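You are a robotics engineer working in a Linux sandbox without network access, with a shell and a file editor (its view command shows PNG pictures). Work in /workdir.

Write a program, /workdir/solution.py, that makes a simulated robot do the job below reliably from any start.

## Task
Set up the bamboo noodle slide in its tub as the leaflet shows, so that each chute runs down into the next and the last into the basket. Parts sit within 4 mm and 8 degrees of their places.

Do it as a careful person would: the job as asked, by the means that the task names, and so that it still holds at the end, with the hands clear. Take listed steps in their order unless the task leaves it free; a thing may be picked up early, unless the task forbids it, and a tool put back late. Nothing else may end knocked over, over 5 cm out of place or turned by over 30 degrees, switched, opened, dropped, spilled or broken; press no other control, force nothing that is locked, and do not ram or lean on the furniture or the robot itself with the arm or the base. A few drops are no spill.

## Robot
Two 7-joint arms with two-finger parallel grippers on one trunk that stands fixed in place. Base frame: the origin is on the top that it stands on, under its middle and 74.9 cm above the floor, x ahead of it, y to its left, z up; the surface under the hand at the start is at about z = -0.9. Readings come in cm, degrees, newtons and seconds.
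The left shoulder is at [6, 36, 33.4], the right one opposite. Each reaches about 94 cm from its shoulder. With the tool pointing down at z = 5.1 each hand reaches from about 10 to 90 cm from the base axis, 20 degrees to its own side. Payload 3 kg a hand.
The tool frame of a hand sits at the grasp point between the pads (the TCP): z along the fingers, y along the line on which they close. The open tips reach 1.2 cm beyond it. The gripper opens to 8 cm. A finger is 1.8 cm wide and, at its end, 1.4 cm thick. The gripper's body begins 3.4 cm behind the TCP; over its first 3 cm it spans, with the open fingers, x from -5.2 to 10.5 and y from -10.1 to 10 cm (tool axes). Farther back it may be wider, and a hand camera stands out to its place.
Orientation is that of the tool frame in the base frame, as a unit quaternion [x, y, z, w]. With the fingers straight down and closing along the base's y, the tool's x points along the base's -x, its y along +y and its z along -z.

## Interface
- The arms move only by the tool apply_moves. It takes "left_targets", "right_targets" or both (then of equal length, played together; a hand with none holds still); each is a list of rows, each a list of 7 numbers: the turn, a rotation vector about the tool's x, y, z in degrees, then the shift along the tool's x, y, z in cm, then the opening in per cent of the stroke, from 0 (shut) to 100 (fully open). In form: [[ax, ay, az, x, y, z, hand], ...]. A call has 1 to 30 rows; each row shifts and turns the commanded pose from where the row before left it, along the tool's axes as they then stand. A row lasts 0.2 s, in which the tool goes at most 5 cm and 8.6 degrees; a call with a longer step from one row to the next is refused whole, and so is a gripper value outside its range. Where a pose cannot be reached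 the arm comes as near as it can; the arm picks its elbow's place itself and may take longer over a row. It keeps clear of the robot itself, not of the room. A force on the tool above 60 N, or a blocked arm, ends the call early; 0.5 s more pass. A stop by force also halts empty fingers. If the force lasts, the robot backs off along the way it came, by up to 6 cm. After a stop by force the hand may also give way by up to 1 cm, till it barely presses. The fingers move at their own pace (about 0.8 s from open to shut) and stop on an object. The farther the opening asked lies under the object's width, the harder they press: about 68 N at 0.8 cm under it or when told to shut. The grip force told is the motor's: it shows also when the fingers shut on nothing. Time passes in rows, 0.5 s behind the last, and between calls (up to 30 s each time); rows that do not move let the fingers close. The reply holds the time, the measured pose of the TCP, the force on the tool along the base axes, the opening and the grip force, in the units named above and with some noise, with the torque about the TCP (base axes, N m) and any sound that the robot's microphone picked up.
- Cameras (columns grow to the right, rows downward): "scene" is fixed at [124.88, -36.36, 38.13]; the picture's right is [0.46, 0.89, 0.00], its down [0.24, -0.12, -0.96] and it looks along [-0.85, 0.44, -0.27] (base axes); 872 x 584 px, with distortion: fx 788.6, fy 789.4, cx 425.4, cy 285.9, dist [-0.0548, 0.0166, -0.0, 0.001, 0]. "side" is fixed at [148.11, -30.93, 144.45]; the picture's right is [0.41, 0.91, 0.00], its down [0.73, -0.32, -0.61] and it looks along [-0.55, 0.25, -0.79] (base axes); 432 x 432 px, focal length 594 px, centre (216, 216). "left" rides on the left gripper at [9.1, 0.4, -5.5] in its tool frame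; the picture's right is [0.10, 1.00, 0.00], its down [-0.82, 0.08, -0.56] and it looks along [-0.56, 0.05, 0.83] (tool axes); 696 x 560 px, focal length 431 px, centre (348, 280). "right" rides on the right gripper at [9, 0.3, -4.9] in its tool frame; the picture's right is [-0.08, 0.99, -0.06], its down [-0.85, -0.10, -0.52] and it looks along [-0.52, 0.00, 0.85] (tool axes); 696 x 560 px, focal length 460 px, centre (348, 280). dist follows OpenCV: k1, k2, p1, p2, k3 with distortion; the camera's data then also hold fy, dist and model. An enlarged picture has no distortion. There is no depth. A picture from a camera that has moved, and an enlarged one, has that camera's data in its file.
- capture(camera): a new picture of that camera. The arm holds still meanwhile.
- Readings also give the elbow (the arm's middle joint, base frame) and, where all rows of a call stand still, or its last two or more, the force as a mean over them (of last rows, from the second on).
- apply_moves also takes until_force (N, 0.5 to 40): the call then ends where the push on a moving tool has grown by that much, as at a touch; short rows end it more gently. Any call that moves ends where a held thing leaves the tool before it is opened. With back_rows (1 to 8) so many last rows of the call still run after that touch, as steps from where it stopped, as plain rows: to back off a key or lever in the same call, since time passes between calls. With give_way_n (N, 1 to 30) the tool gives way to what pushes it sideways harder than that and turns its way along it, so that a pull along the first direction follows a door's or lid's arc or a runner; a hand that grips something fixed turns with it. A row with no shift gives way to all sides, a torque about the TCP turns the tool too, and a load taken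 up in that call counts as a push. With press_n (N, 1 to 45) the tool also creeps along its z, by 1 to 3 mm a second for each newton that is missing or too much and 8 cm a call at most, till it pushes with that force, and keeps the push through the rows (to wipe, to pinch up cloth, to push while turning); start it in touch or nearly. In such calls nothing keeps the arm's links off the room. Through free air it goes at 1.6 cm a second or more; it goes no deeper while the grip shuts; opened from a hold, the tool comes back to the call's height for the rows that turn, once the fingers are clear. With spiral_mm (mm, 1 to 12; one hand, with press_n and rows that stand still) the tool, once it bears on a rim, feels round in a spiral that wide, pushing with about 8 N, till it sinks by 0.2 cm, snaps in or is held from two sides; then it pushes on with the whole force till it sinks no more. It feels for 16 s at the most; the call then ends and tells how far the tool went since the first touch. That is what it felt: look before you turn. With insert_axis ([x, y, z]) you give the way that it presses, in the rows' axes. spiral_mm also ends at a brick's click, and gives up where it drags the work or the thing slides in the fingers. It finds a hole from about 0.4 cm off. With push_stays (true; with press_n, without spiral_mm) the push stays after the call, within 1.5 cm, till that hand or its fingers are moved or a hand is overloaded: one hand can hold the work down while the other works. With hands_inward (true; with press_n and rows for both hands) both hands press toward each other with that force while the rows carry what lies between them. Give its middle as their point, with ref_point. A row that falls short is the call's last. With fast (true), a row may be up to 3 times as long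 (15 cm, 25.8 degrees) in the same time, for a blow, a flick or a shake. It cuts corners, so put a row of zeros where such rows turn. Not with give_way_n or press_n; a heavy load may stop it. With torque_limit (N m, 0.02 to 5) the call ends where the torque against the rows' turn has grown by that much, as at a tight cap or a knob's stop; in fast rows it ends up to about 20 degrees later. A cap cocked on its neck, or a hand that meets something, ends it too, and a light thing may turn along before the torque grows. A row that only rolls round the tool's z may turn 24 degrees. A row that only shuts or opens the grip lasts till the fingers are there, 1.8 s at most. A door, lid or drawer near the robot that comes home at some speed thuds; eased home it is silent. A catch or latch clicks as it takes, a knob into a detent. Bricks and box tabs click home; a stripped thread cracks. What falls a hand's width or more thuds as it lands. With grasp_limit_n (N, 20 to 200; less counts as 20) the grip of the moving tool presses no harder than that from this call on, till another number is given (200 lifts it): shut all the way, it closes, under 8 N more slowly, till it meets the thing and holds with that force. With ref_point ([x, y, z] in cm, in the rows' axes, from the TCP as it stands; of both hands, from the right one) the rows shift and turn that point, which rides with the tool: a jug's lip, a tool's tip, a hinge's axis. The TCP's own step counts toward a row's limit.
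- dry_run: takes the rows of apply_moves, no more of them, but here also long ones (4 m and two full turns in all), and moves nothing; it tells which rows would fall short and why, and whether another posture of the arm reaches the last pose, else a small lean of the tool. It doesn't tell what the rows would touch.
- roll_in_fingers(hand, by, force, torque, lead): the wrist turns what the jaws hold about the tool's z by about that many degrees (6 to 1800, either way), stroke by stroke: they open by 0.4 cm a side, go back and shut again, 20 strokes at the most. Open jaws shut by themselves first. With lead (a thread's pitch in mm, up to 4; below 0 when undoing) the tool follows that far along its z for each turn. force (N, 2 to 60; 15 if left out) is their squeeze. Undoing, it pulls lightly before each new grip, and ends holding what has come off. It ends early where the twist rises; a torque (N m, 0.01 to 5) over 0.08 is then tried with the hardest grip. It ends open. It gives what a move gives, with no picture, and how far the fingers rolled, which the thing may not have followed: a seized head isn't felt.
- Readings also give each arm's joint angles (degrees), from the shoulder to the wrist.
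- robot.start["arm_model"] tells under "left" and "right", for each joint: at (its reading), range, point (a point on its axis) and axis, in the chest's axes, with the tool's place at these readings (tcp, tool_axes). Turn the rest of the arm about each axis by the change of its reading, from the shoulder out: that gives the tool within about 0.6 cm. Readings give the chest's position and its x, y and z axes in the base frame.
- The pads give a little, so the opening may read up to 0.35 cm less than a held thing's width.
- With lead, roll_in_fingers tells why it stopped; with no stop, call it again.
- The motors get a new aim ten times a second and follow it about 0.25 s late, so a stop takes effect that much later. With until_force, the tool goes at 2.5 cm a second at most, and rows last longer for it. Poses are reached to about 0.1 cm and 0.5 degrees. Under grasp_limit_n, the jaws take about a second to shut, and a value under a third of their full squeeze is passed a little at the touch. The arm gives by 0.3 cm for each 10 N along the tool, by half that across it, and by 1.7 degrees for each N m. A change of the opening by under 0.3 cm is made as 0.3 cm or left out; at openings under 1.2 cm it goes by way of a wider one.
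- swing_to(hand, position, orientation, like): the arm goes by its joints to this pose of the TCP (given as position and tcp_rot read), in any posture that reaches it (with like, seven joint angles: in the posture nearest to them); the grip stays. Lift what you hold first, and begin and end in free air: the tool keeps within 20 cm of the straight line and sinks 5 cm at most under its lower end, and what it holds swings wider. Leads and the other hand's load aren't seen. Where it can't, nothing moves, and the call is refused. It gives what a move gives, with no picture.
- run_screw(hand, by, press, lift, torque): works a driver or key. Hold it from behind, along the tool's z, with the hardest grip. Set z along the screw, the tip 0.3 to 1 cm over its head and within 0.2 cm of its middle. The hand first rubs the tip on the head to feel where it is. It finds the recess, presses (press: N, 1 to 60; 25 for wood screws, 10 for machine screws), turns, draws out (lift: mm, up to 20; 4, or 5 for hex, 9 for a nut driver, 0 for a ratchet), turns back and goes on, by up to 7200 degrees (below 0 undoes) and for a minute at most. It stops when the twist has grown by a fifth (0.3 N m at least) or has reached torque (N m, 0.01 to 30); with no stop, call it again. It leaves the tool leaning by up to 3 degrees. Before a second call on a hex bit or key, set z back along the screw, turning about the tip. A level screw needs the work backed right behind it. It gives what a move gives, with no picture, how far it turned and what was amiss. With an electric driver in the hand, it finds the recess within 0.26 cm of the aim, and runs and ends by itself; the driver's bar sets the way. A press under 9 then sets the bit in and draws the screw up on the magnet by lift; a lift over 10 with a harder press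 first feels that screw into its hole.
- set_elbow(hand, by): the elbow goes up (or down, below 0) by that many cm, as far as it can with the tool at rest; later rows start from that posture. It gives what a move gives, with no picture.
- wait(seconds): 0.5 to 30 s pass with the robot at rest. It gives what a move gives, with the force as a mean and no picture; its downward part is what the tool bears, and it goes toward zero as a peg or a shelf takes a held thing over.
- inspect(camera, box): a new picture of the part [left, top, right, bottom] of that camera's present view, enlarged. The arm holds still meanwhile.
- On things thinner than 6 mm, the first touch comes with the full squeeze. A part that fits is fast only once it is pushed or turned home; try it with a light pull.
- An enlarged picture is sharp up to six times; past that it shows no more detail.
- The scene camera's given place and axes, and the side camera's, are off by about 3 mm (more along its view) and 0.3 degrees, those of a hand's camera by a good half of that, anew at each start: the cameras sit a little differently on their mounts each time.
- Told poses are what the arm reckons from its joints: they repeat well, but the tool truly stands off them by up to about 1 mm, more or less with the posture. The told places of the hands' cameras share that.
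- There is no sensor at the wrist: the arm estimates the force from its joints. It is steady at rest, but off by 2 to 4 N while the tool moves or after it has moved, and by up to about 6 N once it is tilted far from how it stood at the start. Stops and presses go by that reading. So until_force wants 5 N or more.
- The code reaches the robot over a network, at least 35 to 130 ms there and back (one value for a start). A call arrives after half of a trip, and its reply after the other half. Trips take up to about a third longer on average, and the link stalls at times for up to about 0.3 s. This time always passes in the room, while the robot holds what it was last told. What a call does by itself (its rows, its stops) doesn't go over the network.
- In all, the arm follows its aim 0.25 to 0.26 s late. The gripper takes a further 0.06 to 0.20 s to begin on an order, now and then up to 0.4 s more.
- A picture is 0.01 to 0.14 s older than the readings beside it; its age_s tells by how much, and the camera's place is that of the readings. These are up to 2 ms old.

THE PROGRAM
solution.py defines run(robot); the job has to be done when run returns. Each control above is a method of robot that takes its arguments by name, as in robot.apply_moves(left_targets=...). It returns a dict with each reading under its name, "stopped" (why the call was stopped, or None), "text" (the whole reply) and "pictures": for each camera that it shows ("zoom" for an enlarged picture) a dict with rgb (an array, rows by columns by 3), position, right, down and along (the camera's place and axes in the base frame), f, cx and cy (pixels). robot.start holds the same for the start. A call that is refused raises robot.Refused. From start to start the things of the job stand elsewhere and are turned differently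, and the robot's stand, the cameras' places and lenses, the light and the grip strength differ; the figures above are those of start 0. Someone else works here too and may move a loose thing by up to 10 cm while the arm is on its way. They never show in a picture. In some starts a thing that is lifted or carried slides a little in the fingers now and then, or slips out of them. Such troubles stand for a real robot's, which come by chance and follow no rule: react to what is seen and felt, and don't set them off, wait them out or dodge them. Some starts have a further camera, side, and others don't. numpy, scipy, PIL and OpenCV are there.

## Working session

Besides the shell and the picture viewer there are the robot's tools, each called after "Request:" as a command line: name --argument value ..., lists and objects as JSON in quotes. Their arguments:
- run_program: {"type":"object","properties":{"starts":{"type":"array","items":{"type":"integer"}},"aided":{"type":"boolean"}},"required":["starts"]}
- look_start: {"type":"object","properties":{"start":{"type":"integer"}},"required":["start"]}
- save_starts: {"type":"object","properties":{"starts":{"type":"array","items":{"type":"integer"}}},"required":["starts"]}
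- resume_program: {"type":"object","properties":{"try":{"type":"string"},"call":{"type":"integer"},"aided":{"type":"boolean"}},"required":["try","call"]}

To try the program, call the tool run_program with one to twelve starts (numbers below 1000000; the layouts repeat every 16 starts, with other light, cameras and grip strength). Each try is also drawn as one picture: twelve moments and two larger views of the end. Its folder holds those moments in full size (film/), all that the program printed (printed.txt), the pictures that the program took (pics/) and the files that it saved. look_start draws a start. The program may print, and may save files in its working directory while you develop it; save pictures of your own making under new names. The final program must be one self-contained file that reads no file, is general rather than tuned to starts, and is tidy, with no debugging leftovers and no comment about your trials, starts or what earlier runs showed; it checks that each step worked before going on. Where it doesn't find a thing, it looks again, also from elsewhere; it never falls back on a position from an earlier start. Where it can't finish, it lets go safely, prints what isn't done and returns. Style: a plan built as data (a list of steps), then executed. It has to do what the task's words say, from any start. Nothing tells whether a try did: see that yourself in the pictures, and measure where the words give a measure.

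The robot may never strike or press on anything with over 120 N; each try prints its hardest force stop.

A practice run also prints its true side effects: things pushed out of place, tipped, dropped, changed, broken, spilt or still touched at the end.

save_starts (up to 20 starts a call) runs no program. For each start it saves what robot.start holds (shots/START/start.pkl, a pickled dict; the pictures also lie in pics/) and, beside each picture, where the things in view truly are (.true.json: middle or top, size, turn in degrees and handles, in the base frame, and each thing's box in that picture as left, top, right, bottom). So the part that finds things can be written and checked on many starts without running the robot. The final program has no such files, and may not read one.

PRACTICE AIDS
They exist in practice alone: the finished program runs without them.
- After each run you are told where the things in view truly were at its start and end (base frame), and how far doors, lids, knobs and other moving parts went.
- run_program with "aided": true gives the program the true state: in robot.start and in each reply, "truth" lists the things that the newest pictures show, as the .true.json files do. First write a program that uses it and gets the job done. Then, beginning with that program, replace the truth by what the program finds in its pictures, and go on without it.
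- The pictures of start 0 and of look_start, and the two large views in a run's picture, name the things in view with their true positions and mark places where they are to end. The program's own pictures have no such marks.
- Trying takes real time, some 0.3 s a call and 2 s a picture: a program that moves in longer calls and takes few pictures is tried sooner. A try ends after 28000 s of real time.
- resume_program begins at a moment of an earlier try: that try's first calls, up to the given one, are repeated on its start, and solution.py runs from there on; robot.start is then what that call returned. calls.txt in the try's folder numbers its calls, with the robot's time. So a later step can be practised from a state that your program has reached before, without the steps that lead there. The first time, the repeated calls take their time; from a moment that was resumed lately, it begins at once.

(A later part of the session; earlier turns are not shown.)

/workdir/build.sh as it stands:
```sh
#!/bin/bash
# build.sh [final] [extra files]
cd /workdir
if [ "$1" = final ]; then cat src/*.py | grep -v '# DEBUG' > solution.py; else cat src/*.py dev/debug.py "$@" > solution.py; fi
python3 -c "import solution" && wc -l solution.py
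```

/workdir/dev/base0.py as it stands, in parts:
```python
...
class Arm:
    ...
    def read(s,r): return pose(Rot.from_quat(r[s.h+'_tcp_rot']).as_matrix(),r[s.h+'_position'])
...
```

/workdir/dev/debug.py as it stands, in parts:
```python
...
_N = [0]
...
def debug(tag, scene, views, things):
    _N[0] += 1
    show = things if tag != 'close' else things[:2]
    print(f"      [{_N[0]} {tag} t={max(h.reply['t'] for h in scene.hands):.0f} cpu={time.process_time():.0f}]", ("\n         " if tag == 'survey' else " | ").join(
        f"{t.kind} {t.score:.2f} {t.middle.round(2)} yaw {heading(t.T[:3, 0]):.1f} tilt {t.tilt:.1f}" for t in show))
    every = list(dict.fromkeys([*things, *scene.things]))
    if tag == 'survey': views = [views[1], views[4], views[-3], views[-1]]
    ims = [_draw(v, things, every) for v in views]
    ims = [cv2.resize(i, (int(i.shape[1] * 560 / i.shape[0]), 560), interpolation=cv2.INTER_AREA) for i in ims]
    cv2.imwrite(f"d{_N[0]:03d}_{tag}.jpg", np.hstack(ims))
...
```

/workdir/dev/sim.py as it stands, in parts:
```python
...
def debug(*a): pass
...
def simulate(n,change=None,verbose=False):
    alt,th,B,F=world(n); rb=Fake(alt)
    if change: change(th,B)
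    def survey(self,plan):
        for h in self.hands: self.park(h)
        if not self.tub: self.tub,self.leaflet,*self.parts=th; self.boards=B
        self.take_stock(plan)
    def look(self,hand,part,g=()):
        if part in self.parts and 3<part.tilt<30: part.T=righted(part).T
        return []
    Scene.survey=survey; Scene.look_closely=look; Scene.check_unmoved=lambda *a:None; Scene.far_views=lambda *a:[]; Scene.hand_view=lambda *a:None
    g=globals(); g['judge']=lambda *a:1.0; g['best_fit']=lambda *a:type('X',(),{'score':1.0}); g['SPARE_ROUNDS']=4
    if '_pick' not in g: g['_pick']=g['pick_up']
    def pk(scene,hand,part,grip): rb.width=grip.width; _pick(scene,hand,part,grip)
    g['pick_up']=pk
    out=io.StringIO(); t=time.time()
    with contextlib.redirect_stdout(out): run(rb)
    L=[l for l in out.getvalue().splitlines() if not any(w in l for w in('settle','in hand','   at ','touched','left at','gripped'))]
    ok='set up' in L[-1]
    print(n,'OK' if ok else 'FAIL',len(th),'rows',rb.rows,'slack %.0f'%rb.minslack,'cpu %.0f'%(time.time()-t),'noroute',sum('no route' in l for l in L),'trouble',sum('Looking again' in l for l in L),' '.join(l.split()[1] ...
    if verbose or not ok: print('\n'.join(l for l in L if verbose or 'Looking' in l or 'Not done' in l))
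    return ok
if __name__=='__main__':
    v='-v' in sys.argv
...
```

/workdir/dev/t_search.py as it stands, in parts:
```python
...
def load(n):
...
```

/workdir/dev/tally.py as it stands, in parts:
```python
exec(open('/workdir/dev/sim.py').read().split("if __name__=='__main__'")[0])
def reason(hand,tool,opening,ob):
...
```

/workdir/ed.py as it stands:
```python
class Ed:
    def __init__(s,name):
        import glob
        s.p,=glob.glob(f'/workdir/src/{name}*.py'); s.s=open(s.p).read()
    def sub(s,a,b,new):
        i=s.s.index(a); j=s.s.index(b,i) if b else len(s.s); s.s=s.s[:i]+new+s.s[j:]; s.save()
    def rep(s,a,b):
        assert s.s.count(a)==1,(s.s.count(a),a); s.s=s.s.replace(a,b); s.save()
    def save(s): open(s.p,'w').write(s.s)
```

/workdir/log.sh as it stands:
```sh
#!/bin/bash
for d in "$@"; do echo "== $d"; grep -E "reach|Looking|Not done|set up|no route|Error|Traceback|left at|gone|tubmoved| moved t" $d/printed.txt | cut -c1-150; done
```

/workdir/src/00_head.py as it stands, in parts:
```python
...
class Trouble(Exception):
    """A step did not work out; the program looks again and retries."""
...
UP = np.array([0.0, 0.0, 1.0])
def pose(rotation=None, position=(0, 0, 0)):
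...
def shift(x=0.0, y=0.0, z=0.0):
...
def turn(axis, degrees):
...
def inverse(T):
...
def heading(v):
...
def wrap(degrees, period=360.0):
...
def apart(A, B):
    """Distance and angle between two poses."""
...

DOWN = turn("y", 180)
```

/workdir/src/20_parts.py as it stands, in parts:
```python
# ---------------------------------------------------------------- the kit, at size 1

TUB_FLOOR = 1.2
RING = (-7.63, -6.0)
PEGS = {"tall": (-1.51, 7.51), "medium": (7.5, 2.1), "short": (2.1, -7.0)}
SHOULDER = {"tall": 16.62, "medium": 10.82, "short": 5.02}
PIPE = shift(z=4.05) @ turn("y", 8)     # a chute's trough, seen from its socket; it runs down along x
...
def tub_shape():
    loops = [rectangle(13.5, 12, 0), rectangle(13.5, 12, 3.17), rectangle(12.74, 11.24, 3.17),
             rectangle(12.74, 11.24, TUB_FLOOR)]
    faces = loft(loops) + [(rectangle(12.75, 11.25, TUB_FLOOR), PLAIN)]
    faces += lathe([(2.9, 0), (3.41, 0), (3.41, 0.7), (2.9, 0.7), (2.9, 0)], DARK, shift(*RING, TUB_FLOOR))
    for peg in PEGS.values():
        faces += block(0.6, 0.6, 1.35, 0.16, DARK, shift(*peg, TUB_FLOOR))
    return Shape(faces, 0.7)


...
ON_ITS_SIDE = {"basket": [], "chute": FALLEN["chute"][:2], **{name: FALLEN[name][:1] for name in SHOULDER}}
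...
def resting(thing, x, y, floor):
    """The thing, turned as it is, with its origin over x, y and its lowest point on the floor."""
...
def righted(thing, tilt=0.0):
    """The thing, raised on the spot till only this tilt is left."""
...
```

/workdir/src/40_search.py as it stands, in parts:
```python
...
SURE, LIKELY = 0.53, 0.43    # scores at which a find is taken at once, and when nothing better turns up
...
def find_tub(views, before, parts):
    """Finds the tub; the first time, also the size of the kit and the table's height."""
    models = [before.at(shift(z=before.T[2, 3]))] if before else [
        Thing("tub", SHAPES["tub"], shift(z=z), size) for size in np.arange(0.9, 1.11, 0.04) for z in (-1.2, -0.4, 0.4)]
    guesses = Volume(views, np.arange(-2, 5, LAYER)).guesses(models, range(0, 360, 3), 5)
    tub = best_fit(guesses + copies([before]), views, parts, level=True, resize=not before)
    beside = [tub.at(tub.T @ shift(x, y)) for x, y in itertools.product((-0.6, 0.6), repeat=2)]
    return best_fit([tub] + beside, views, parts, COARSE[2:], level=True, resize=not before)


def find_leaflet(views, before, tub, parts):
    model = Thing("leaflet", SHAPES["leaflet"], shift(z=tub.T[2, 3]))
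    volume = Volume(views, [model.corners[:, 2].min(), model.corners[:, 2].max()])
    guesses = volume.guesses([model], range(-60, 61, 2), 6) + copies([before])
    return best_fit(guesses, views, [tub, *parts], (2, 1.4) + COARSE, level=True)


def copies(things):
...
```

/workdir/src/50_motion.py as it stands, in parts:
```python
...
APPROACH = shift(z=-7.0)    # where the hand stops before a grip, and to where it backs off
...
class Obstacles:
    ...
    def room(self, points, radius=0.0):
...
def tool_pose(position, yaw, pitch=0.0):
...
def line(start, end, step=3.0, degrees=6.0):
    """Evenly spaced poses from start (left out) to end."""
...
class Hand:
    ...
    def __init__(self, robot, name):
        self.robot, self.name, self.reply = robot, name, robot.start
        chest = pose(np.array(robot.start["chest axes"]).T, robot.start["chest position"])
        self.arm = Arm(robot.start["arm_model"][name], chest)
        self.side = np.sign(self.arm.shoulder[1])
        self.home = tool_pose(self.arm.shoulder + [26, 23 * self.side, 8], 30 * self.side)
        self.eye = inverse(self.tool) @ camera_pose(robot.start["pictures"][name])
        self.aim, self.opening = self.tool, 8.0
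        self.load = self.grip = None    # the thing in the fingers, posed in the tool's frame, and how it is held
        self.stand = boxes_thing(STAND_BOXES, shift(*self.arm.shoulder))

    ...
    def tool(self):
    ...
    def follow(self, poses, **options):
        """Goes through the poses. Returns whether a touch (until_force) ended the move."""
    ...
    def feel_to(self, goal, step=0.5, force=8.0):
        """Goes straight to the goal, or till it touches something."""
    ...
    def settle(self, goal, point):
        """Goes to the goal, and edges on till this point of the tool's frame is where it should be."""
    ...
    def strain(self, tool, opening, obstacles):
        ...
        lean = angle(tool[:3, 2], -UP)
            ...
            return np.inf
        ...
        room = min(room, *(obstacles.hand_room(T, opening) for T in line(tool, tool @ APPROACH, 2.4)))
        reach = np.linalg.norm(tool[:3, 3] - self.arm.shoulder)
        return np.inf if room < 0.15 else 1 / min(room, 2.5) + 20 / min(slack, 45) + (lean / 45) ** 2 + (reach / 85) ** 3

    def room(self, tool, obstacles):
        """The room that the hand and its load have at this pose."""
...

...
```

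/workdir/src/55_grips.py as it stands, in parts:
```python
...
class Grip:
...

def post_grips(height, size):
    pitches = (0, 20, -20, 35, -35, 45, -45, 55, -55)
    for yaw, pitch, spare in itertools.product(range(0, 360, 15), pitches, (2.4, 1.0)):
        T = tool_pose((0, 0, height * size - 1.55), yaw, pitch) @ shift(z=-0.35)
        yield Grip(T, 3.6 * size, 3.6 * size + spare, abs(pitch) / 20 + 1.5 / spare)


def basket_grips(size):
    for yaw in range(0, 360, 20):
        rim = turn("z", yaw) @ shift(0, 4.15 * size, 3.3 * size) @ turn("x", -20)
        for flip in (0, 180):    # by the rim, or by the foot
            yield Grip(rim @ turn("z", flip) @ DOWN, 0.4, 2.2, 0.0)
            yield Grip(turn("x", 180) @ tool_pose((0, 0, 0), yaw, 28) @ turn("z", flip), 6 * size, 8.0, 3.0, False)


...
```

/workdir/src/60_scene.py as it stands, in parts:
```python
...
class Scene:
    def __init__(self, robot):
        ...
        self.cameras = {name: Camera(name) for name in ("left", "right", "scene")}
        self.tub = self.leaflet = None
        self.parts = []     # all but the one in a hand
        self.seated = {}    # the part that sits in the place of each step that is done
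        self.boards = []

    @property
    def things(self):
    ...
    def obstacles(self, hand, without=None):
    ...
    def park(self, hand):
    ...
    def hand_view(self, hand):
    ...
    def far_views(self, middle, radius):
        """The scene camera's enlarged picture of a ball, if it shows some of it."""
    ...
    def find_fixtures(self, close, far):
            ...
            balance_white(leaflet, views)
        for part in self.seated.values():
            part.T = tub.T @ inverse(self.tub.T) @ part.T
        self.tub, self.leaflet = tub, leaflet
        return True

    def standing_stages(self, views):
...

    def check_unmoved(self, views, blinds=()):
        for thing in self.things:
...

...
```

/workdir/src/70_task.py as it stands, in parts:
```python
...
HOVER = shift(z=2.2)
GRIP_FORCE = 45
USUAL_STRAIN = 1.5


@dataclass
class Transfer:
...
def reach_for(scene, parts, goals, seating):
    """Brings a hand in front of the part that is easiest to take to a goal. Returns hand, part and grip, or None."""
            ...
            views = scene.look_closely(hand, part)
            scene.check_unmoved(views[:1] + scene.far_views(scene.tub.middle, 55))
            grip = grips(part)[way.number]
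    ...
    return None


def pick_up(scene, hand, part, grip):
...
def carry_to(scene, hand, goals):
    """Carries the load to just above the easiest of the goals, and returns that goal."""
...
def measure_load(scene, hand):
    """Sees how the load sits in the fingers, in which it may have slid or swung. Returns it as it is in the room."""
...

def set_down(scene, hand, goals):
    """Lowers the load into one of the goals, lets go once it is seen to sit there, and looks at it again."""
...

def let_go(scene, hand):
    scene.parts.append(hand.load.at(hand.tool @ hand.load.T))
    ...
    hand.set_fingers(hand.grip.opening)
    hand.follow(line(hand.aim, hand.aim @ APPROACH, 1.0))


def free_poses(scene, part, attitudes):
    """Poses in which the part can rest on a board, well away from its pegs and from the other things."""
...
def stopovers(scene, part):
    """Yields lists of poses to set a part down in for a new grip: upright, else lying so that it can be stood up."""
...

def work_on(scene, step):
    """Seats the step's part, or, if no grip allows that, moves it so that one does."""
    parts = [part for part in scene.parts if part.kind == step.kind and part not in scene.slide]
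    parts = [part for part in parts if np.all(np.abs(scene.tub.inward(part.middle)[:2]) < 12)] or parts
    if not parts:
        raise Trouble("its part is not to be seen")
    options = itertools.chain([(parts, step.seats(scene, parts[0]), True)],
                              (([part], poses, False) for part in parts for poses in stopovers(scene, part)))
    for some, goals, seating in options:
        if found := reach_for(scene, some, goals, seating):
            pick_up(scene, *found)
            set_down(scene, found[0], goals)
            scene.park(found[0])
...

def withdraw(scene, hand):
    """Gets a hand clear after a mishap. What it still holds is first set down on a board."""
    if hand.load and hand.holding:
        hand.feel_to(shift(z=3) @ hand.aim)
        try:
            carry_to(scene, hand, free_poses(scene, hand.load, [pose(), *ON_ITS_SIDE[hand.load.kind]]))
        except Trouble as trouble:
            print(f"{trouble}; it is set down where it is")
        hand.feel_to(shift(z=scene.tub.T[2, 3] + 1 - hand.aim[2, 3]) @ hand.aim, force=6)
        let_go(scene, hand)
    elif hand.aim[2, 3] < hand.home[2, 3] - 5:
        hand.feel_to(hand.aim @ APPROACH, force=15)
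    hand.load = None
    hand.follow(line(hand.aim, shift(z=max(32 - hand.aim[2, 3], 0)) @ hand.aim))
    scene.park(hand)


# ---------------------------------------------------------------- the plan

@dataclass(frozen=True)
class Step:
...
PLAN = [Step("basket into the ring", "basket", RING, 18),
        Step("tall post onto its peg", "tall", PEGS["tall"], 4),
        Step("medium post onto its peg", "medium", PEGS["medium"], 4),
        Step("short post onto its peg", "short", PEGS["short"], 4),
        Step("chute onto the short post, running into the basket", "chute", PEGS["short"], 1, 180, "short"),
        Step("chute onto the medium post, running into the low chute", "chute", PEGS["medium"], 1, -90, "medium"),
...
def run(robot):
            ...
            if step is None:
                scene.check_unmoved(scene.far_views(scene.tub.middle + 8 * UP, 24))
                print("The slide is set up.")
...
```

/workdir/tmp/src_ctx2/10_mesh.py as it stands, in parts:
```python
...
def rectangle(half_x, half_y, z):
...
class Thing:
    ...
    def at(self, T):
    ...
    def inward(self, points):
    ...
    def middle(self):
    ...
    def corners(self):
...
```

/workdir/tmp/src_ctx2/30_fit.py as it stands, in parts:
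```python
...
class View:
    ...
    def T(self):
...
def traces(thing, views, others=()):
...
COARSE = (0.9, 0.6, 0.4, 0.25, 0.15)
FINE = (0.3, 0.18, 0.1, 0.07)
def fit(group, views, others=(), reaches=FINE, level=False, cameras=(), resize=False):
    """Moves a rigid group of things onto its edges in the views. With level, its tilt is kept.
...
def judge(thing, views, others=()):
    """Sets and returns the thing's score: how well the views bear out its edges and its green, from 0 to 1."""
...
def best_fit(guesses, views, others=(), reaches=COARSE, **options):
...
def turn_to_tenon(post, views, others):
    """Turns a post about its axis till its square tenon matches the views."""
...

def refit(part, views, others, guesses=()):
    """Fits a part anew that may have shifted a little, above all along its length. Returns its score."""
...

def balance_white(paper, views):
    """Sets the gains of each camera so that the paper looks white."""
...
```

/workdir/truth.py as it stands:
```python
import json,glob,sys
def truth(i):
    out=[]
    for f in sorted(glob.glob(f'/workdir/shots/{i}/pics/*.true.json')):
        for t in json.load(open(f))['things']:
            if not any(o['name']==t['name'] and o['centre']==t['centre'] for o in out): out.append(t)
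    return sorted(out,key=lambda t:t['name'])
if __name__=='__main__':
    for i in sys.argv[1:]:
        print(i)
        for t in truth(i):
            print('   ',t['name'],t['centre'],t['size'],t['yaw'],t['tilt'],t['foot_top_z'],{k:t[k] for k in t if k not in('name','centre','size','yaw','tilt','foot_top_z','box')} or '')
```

View /workdir/tmp/m.png

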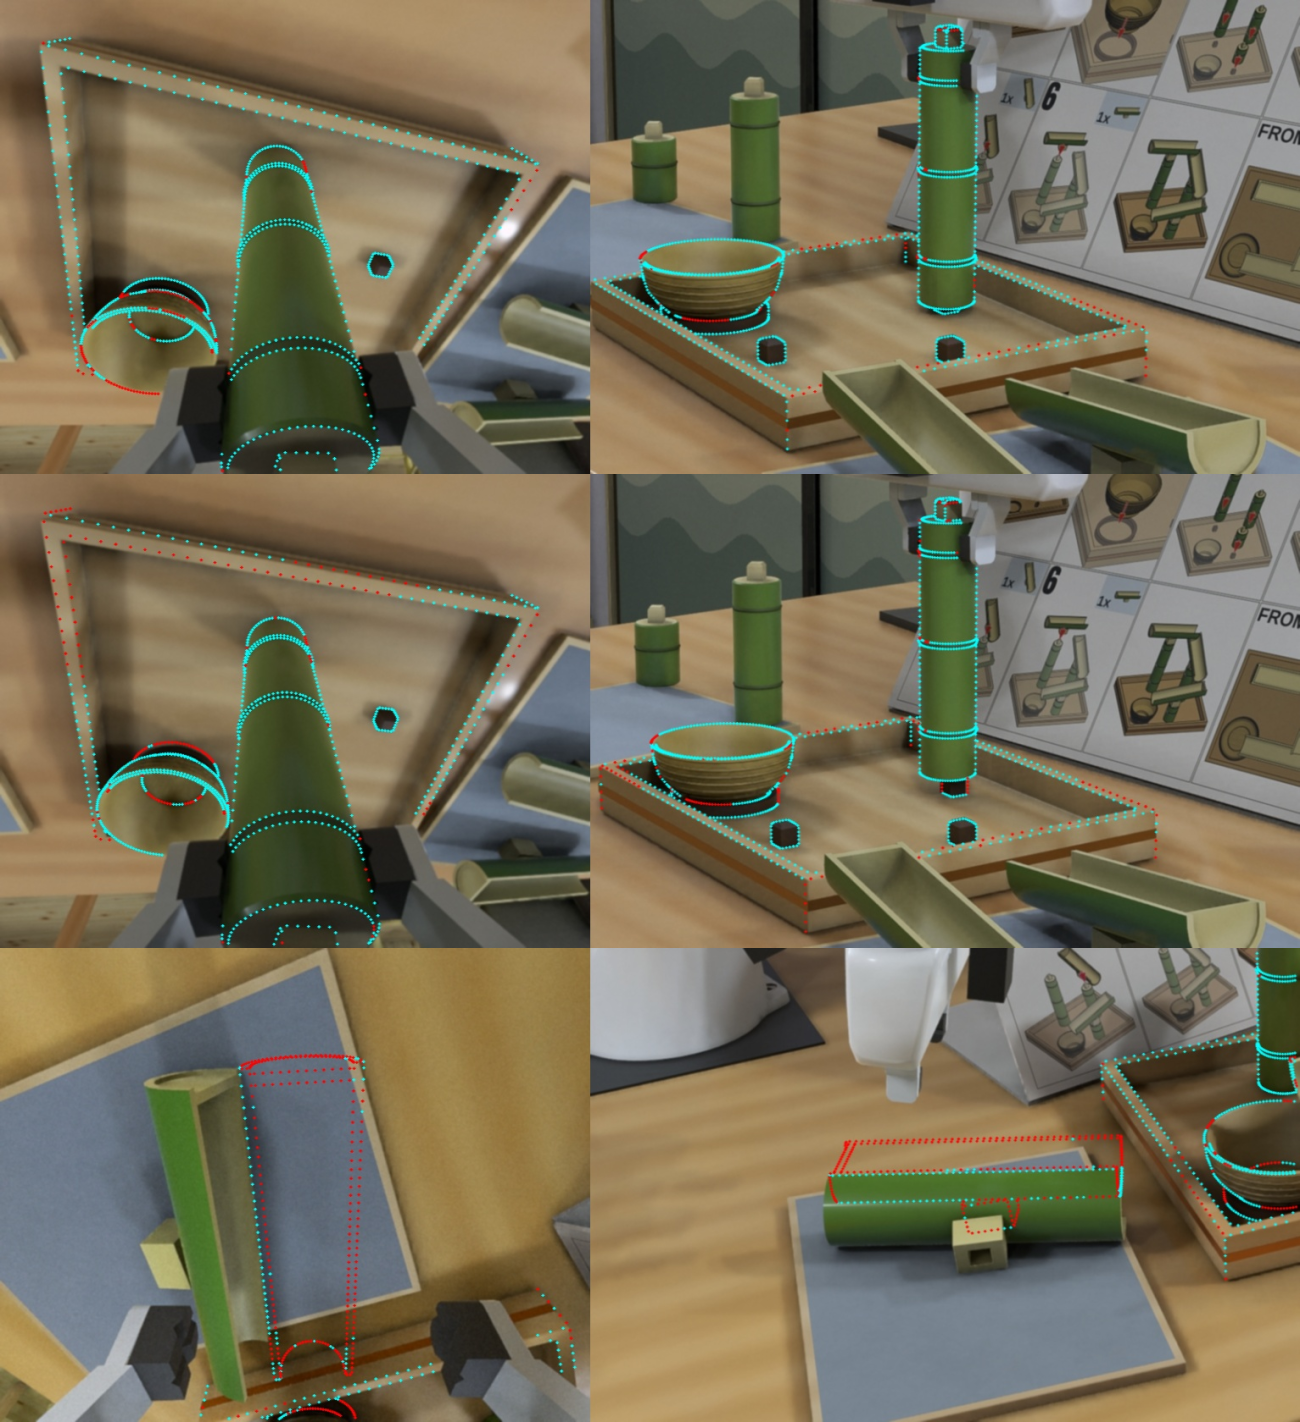

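```bash
cd /workdir && export OMP_NUM_THREADS=1 OPENBLAS_NUM_THREADS=1 && python3 - <<'E'
from ed import Ed
e=Ed('00')
e.rep('''DOWN = turn("y", 180)''','''def twisted_like(T, model):
    """The pose T, turned about its own z to come as near to the model as it can."""
    return T @ turn("z", heading(T[:3, :3].T @ model[:3, 0]))


DOWN = turn("y", 180)''')
e=Ed('30')
e.sub('def refit','def balance_white','''def refit(part, views, others, guesses=(), tenon_shows=True):
    """Fits a part anew that may have shifted a little, above all along its length. Returns its score."""
    others, before = [other for other in others if other is not part], part.T
    length = PIPE[:3, 0] if part.kind == "chute" else UP
    guesses = [part.at(T) for T in (*guesses, *(part.T @ shift(*length * by) for by in (0, -1.4, 1.4)))]
    part.T = best_fit([part.at(part.T), best_fit(guesses, views, others)], views, others, FINE).T
    if part.kind in SHOULDER and tenon_shows:
        turn_to_tenon(part, views, others)
        fit([part], views, others, FINE[2:])
    elif part.kind != "chute":
        part.T = twisted_like(part.T, before)
    return judge(part, views, others)


''')
e=Ed('40')
e.sub('    beside = [tub.at','def find_leaflet','''    return best_fit(jogged(tub), views, parts, COARSE[2:], level=True, resize=not before)


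def jogged(tub):
    """The tub and copies of it a rim's width aside, since the rim's two edges are easily mixed up."""
    return [tub.at(tub.T @ shift(x, y)) for x, y in [(0, 0), *itertools.product((-0.6, 0.6), repeat=2)]]


''')
e=Ed('55')
e.sub('def post_grips','def basket_grips','''def post_grips(height, size):
    width, top = 3.6 * size, height * size - 1.55
    for yaw, spare in itertools.product(range(0, 360, 15), (2.4, 1.0)):
        for pitch in (0, 20, -20, 35, -35, 45, -45, 55, -55):
            yield Grip(tool_pose(UP * top, yaw, pitch) @ shift(z=-0.35), width, width + spare, abs(pitch) / 20 + 1.5 / spare)
        if abs(wrap(yaw, 180)) < 20:    # for a post that lies
            for z, pitch in itertools.product(np.arange(top, 1, -2), (70, -70, 90, -90, 110, -110, 130, -130)):
                cost = abs(z - height / 2) / 3 + 1.5 / spare
                yield Grip(tool_pose(UP * z, yaw, pitch) @ shift(z=-0.2), width, width + spare, cost, False)


''')
e=Ed('50')
e.rep('''        self.stand = boxes''','''        self.mishaps = []               # tool poses at which something went wrong
        self.stand = boxes''')
e.sub('        reach = np.linalg.norm(tool','    def room(self, tool','''        if room < 0.15:
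            return np.inf
        reach = np.linalg.norm(tool[:3, 3] - self.arm.shoulder)
        failures = sum(np.less(apart(tool, mishap), (9, 25)).all() for mishap in self.mishaps)
        return 1 / min(room, 2.5) + 20 / min(slack, 45) + (lean / 45) ** 2 + (reach / 85) ** 3 + 2 * failures ** 2

''')
e=Ed('60')
e.rep("        self.boards = []\n","        self.boards = []\n        self.alarms = []    # where things stood that seemed to have moved\n")
e.rep('''        for part in self.seated.values():
            part.T = tub.T @ inverse(self.tub.T) @ part.T
        self.tub, self.leaflet = tub, leaflet
        return True
''','''            self.tub, self.scene_mount = tub, self.cameras["scene"].mount
        self.move_slide(tub.T)
        self.leaflet = leaflet
        return True

    def move_slide(self, T):
        change = T @ inverse(self.tub.T)
        for thing in self.slide:
            thing.T = change @ thing.T

    def in_tub(self, part):
        return np.all(np.abs(self.tub.inward(part.middle)[:2]) < TUB)
''')
e.rep("self.tub = self.leaflet = None","self.tub = self.leaflet = self.scene_mount = None")
e.sub('    def check_unmoved',None,'''    def check_unmoved(self, things, views, blinds=()):
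        """Raises Trouble if a thing is in plain view but not in its place, unless it was found there again before."""
        for thing in things:
            others = [other for other in (*self.things, *blinds) if other is not thing]
            clear = [trace.view for trace in traces(thing, views, others) if trace.share > 0.45]
            if clear and all(np.linalg.norm(thing.middle - place) > 0.6 for place in self.alarms):
                found = best_fit(copies([thing]), clear, others, (0.4,) + FINE)
                print(f"      unmoved {thing.kind} {found.score:.2f}", end="\\n" if thing is things[-1] else "")  # DEBUG
                if found.score < 0.33:
                    debug("moved", self, views, [found])  # DEBUG
                    self.alarms.append(thing.middle)
                    raise Trouble(f"the {thing.name} is no longer where it was")

    def measure_slide(self, views, part):
        """Finds the tub again, which shifts easily, and trims the scene camera to agree with the hand's."""
        camera, others = self.cameras["scene"], [part, self.leaflet, *self.parts]
        camera.mount = self.scene_mount
        stay, *aside = jogged(self.tub)
        fit([stay], views, others, (0.4,) + FINE, level=True)
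        best = best_fit(aside, views, others, COARSE + FINE[2:], level=True)
        if best.score > judge(stay, views, others) + 0.04:
            print("      tub jumps", (best.T - self.tub.T)[:3, 3], best.score, stay.score)  # DEBUG
            self.move_slide(best.T)
        fit(self.slide, views, others, (0.4,) + FINE, level=True, cameras=[camera])
        self.check_unmoved([self.tub], views, [part])

    def look_closely(self, hand, part, guesses=()):
        """Measures a part from the hand and from afar. In the tub, the slide is measured in the same pictures."""
        views = [self.hand_view(hand)]
        if self.in_tub(part):
            views += self.far_views((part.middle + self.tub.middle) / 2 + UP, 22)
            self.measure_slide(views, part)
        else:
            views += self.far_views(part.middle, 19)
        score = refit(part, views, self.things, guesses, tenon_shows=not hand.load)
        debug("close", self, views, [part] + [t for t in self.slide if t is not part])  # DEBUG
        if score < LIKELY:
            raise Trouble(f"the {part.name} is not where it should be")
        return views


def misfit(part, seats):
    """How far the part is from the nearest of the seats, as a share of the 4 mm and 8 degrees allowed.

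    The turn of a round part doesn't count: a post that is down on its square peg can't be turned wrongly.
    """
    seats = [seat if part.kind == "chute" else twisted_like(seat, part.T) for seat in seats]
    return min((np.max(np.divide(apart(part.T, seat), (0.4, 8.0))) for seat in seats), default=np.inf)


''')
e=Ed('20')
e.rep("TUB_FLOOR = 1.2\n","TUB, TUB_FLOOR = (13.5, 12.0), 1.2\n")
e.rep('''[rectangle(13.5, 12, 0), rectangle(13.5, 12, 3.17), rectangle(12.74, 11.24, 3.17),
             rectangle(12.74, 11.24, TUB_FLOOR)]''','''[rectangle(*TUB, 0), rectangle(*TUB, 3.17), rectangle(12.74, 11.24, 3.17), rectangle(12.74, 11.24, TUB_FLOOR)]''')
e=Ed('70')
e.rep("scene.check_unmoved(views[:1] +","scene.check_unmoved(scene.things, views[:1] +")
e.rep("scene.check_unmoved(scene.far_views(","scene.check_unmoved(scene.slide, scene.far_views(")
e.rep("if np.all(np.abs(scene.tub.inward(part.middle)[:2]) < 12)] or parts","if scene.in_tub(part)] or parts")
e.rep("USUAL_STRAIN = 1.5\n",'''USUAL_STRAIN = 1.5
# Where a part is offered to its peg: where the peg is seen, then round about there.
NUDGES = [pose()] * 3 + [shift(*0.18 * turn("z", 135 * k)[:3, 0]) @ turn("z", (0, 5, -5)[k % 3]) for k in range(8)]
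''')
e.sub('def set_down','def let_go','''def lower(hand, tool):
    """Lowers the load by feel. If it sticks when it is already over its peg, it gets a firmer push."""
    hand.settle(HOVER @ tool, hand.load.T[:3, 3])
    if hand.feel_to(shift(z=-0.15) @ tool, 0.25, 6) and 0.25 < (hand.tool - tool)[2, 3] < 0.95:
        print("   sticks at", (hand.tool - tool)[2, 3])  # DEBUG
        hand.feel_to(shift(z=(tool - hand.aim)[2, 3] - 0.5) @ hand.aim, 0.2, 16)


def set_down(scene, hand, places):
    """Lowers the load into one of the places (tub's frame), lets go once it is seen to sit there, and looks again."""
    place = inverse(scene.tub.T) @ carry_to(scene, hand, scene.tub.T @ places)
    for nudge in NUDGES:
        part, goal = measure_load(scene, hand), scene.tub.T @ place
        print("   at", (part.T - goal)[:3, 3].round(2), "deg %.1f" % apart(part.T, goal)[1])  # DEBUG
        if misfit(part, [goal]) < 0.9:
            break
        if part.T[2, 3] < goal[2, 3] + 1.7:
            hand.follow(line(hand.aim, shift(z=(HOVER @ goal - part.T)[2, 3]) @ hand.aim, 0.6))
        if np.greater(apart(HOVER @ goal @ inverse(hand.load.T), hand.aim), (1.2, 8.0)).any():
            place = inverse(scene.tub.T) @ carry_to(scene, hand, scene.tub.T @ places)
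        else:
            lower(hand, goal @ nudge @ inverse(hand.load.T))
            print("   touched", (hand.tool @ hand.load.T - goal)[:3, 3].round(2), hand.reply[hand.name + "_ft_force"])  # DEBUG
    else:
        raise Trouble(f"the {part.name} doesn't go down into its place")
    part = let_go(scene, hand)
    scene.look_closely(hand, part, [righted(part).T])
    print("   left at", (part.T - scene.tub.T @ place)[:3, 3].round(2), "deg %.1f" % apart(part.T, goal)[1])  # DEBUG


''')
e.rep('''    hand.follow(line(hand.aim, hand.aim @ APPROACH, 1.0))
''','''    hand.follow(line(hand.aim, hand.aim @ APPROACH, 1.0))
    return scene.parts[-1]
''')
e.rep('''        if found := reach_for(scene, some, goals, seating):
            pick_up(scene, *found)
            set_down(scene, found[0], goals)''','''        places = [inverse(scene.tub.T) @ goal for goal in goals]
        if goals and (found := reach_for(scene, some, goals, seating)):
            pick_up(scene, *found)
            set_down(scene, found[0], places)''')
e.sub('def work_on','    for some, goals','''def work_on(scene, step):
    """Seats the step's part. If no grip allows that, it moves the part, or else a neighbour, so that one does."""
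    loose = [part for part in scene.parts if part not in scene.slide]
    parts = [part for part in loose if part.kind == step.kind]
    parts = [part for part in parts if scene.in_tub(part)] or parts
    if not parts:
        raise Trouble("its part is not to be seen")
    neighbours = [other for other in loose if other not in parts
                  and (scene.in_tub(other) or np.linalg.norm(other.middle - parts[0].middle) < 18)]
    options = itertools.chain([(parts, step.seats(scene, parts[0]), True)],
                              (([part], poses, False) for part in parts + neighbours for poses in stopovers(scene, part)))
''')
e.sub('def withdraw','# ------------------------------------------','''def withdraw(scene, hand):
    """Gets a hand clear after a mishap. What it still holds is first set down on a board."""
    hand.mishaps.append(hand.aim)
    if hand.load and hand.holding:
        hand.feel_to(shift(z=3) @ hand.aim)
        try:
            carry_to(scene, hand, free_poses(scene, hand.load, [pose(), *ON_ITS_SIDE[hand.load.kind]]))
        except Trouble as trouble:
            print(f"The {hand.load.name} is let down where it is: {trouble}.")
        if hand.holding:
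            height = hand.load.at(hand.tool @ hand.load.T).corners[:, 2].min() - scene.tub.T[2, 3]
            hand.feel_to(shift(z=-height) @ hand.aim, force=6)
            let_go(scene, hand)
    hand.load = None
    if hand.room(hand.aim, scene.obstacles(hand)) < 2:
        hand.feel_to(hand.aim @ APPROACH, force=15)
    scene.park(hand)


''')
s=open('dev/debug.py').read()
s=s.replace("    if tag == 'survey': views =","""    if tag == 'survey' and _N[0] > 1 and (len(scene.parts) < 7 or any(p.tilt > 8 or p.score < .5 for p in scene.parts)) and _N[1:] != [1] * 3:
        _N.append(1)
        raw = lambda t: (t.kind, t.shape.quads if t.kind in ('robot', 'board') else None, t.T, t.size)
        pickle.dump(dict(things=[raw(t) for t in things], seated={PLAN.index(k): things.index(v) for k, v in scene.seated.items()}, boards=[raw(b) for b in scene.boards],
            views=[(v.camera.name, v.camera.mount, v.told, v.f, v.centre, cv2.imencode('.png', (v.rgb * .8).clip(0, 255).round().astype('u1'))[1], [raw(b) for b in v.blinds]) for v in views]), open(f"s{_N[0]:03d}.pkl", "wb"))
    if tag == 'survey': views =""")
open('dev/debug.py','w').write(s)
s=open('dev/sim.py').read().replace("Scene.check_unmoved=lambda *a:None","Scene.check_unmoved=lambda *a:None")
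E
cat > tmp/q.py <<'E'
exec(open('/workdir/dev/sim.py').read().split("if __name__=='__main__'")[0])
for yaw in (0,60,120,180,240,300):
    def change(th,B):
        p,=[t for t in th if t.kind=='medium']
        q=p.at(turn('z',yaw)@turn('y',90)); q=resting(q,30.8-q.middle[0],28.3-q.middle[1],th[0].T[2,3]); p.T=q.T
    simulate(0,change)
E
timeout 550 python3 tmp/q.py; python3 mont.py tmp/m.png 1 1600 runs/010_start32/d031_survey.jpg
```

```text
0 OK 9 rows 1473 slack 5 cpu 58 noroute 0 trouble 0 r:b3.8 l:t3.6 l:c7.4 r:c5.1 l:m8.6 l:m7.7 r:s3.9 r:c3.9 r:c3.6 l:c4.5
0 OK 9 rows 1260 slack 14 cpu 23 noroute 0 trouble 0 r:b3.8 l:t3.6 r:m4.9 l:m10.7 r:s3.9 r:c5.5 l:c7.0 l:c5.7
0 OK 9 rows 1255 slack 14 cpu 22 noroute 0 trouble 0 r:b3.8 l:t3.6 r:m9.5 l:m10.7 r:s3.9 r:c5.5 l:c7.0 l:c5.7
0 FAIL 9 rows 603 slack 17 cpu 146 noroute 0 trouble 7 r:b3.8 l:t3.6 l:c7.4 r:c5.1
Looking again: no hand can get at the medium post.
Looking again: no hand can get at the medium post.
Looking again: no hand can get at the medium post.
Looking again: no hand can get at the medium post.
Looking again: no hand can get at the medium post.
Looking again: no hand can get at the medium post.
Looking again: no hand can get at the medium post.
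Not done: medium post onto its peg; short post onto its peg; chute onto the short post, running into the basket; chute onto the medium post, running into the low chute; chute onto the tall post, running into the middle chute
0 OK 9 rows 1258 slack 14 cpu 24 noroute 0 trouble 0 r:b3.8 l:t3.6 r:m5.7 r:m11.4 r:s3.9 r:c5.5 l:c7.0 l:c5.7
0 OK 9 rows 1263 slack 14 cpu 23 noroute 0 trouble 0 r:b3.8 l:t3.6 r:m10.3 r:m11.4 r:s3.9 r:c5.5 l:c7.0 l:c5.7
```

View /workdir/tmp/m.png

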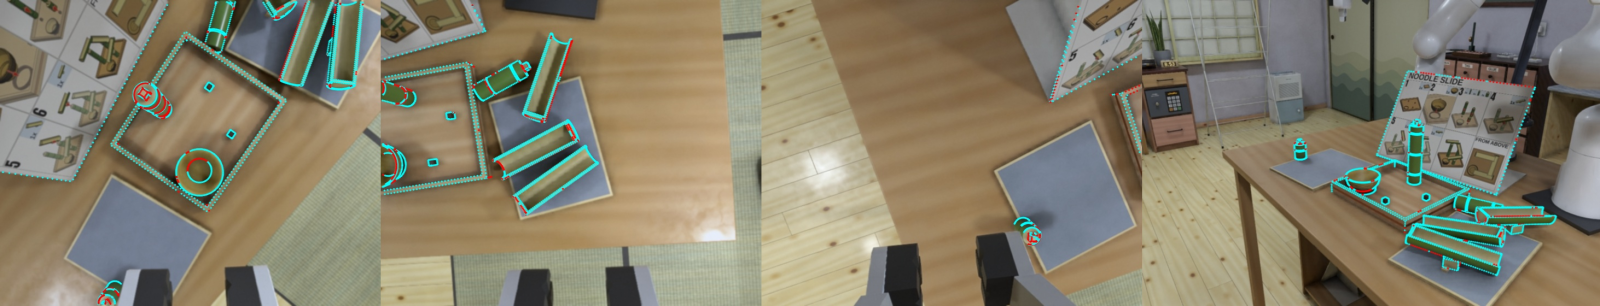

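```bash
cd /workdir && cat >> dev/debug.py <<'E'
import builtins
_SAME = []
def print(*a, **k):
    with open("log.txt", "a") as f: builtins.print(*a, **k, file=f)
    if not str(a[0]).startswith((" ", "Next")): builtins.print(*a, **k)
    if str(a[0]).startswith("Looking"):
        _SAME.append(a[0])
        if _SAME[-3:] == [a[0]] * 3: raise _Stop
class _Stop(BaseException): pass
_run = run
def run(robot):
    try: _run(robot)
    except _Stop: builtins.print("GAVE UP")
SPARE_ROUNDS = 12
E
sed -i 's#\$d/printed.txt#$d/log.txt#; s/left at|gone/left at|sticks|jumps|gone/' log.sh; ./build.sh
```

```text
1585 solution.py
```

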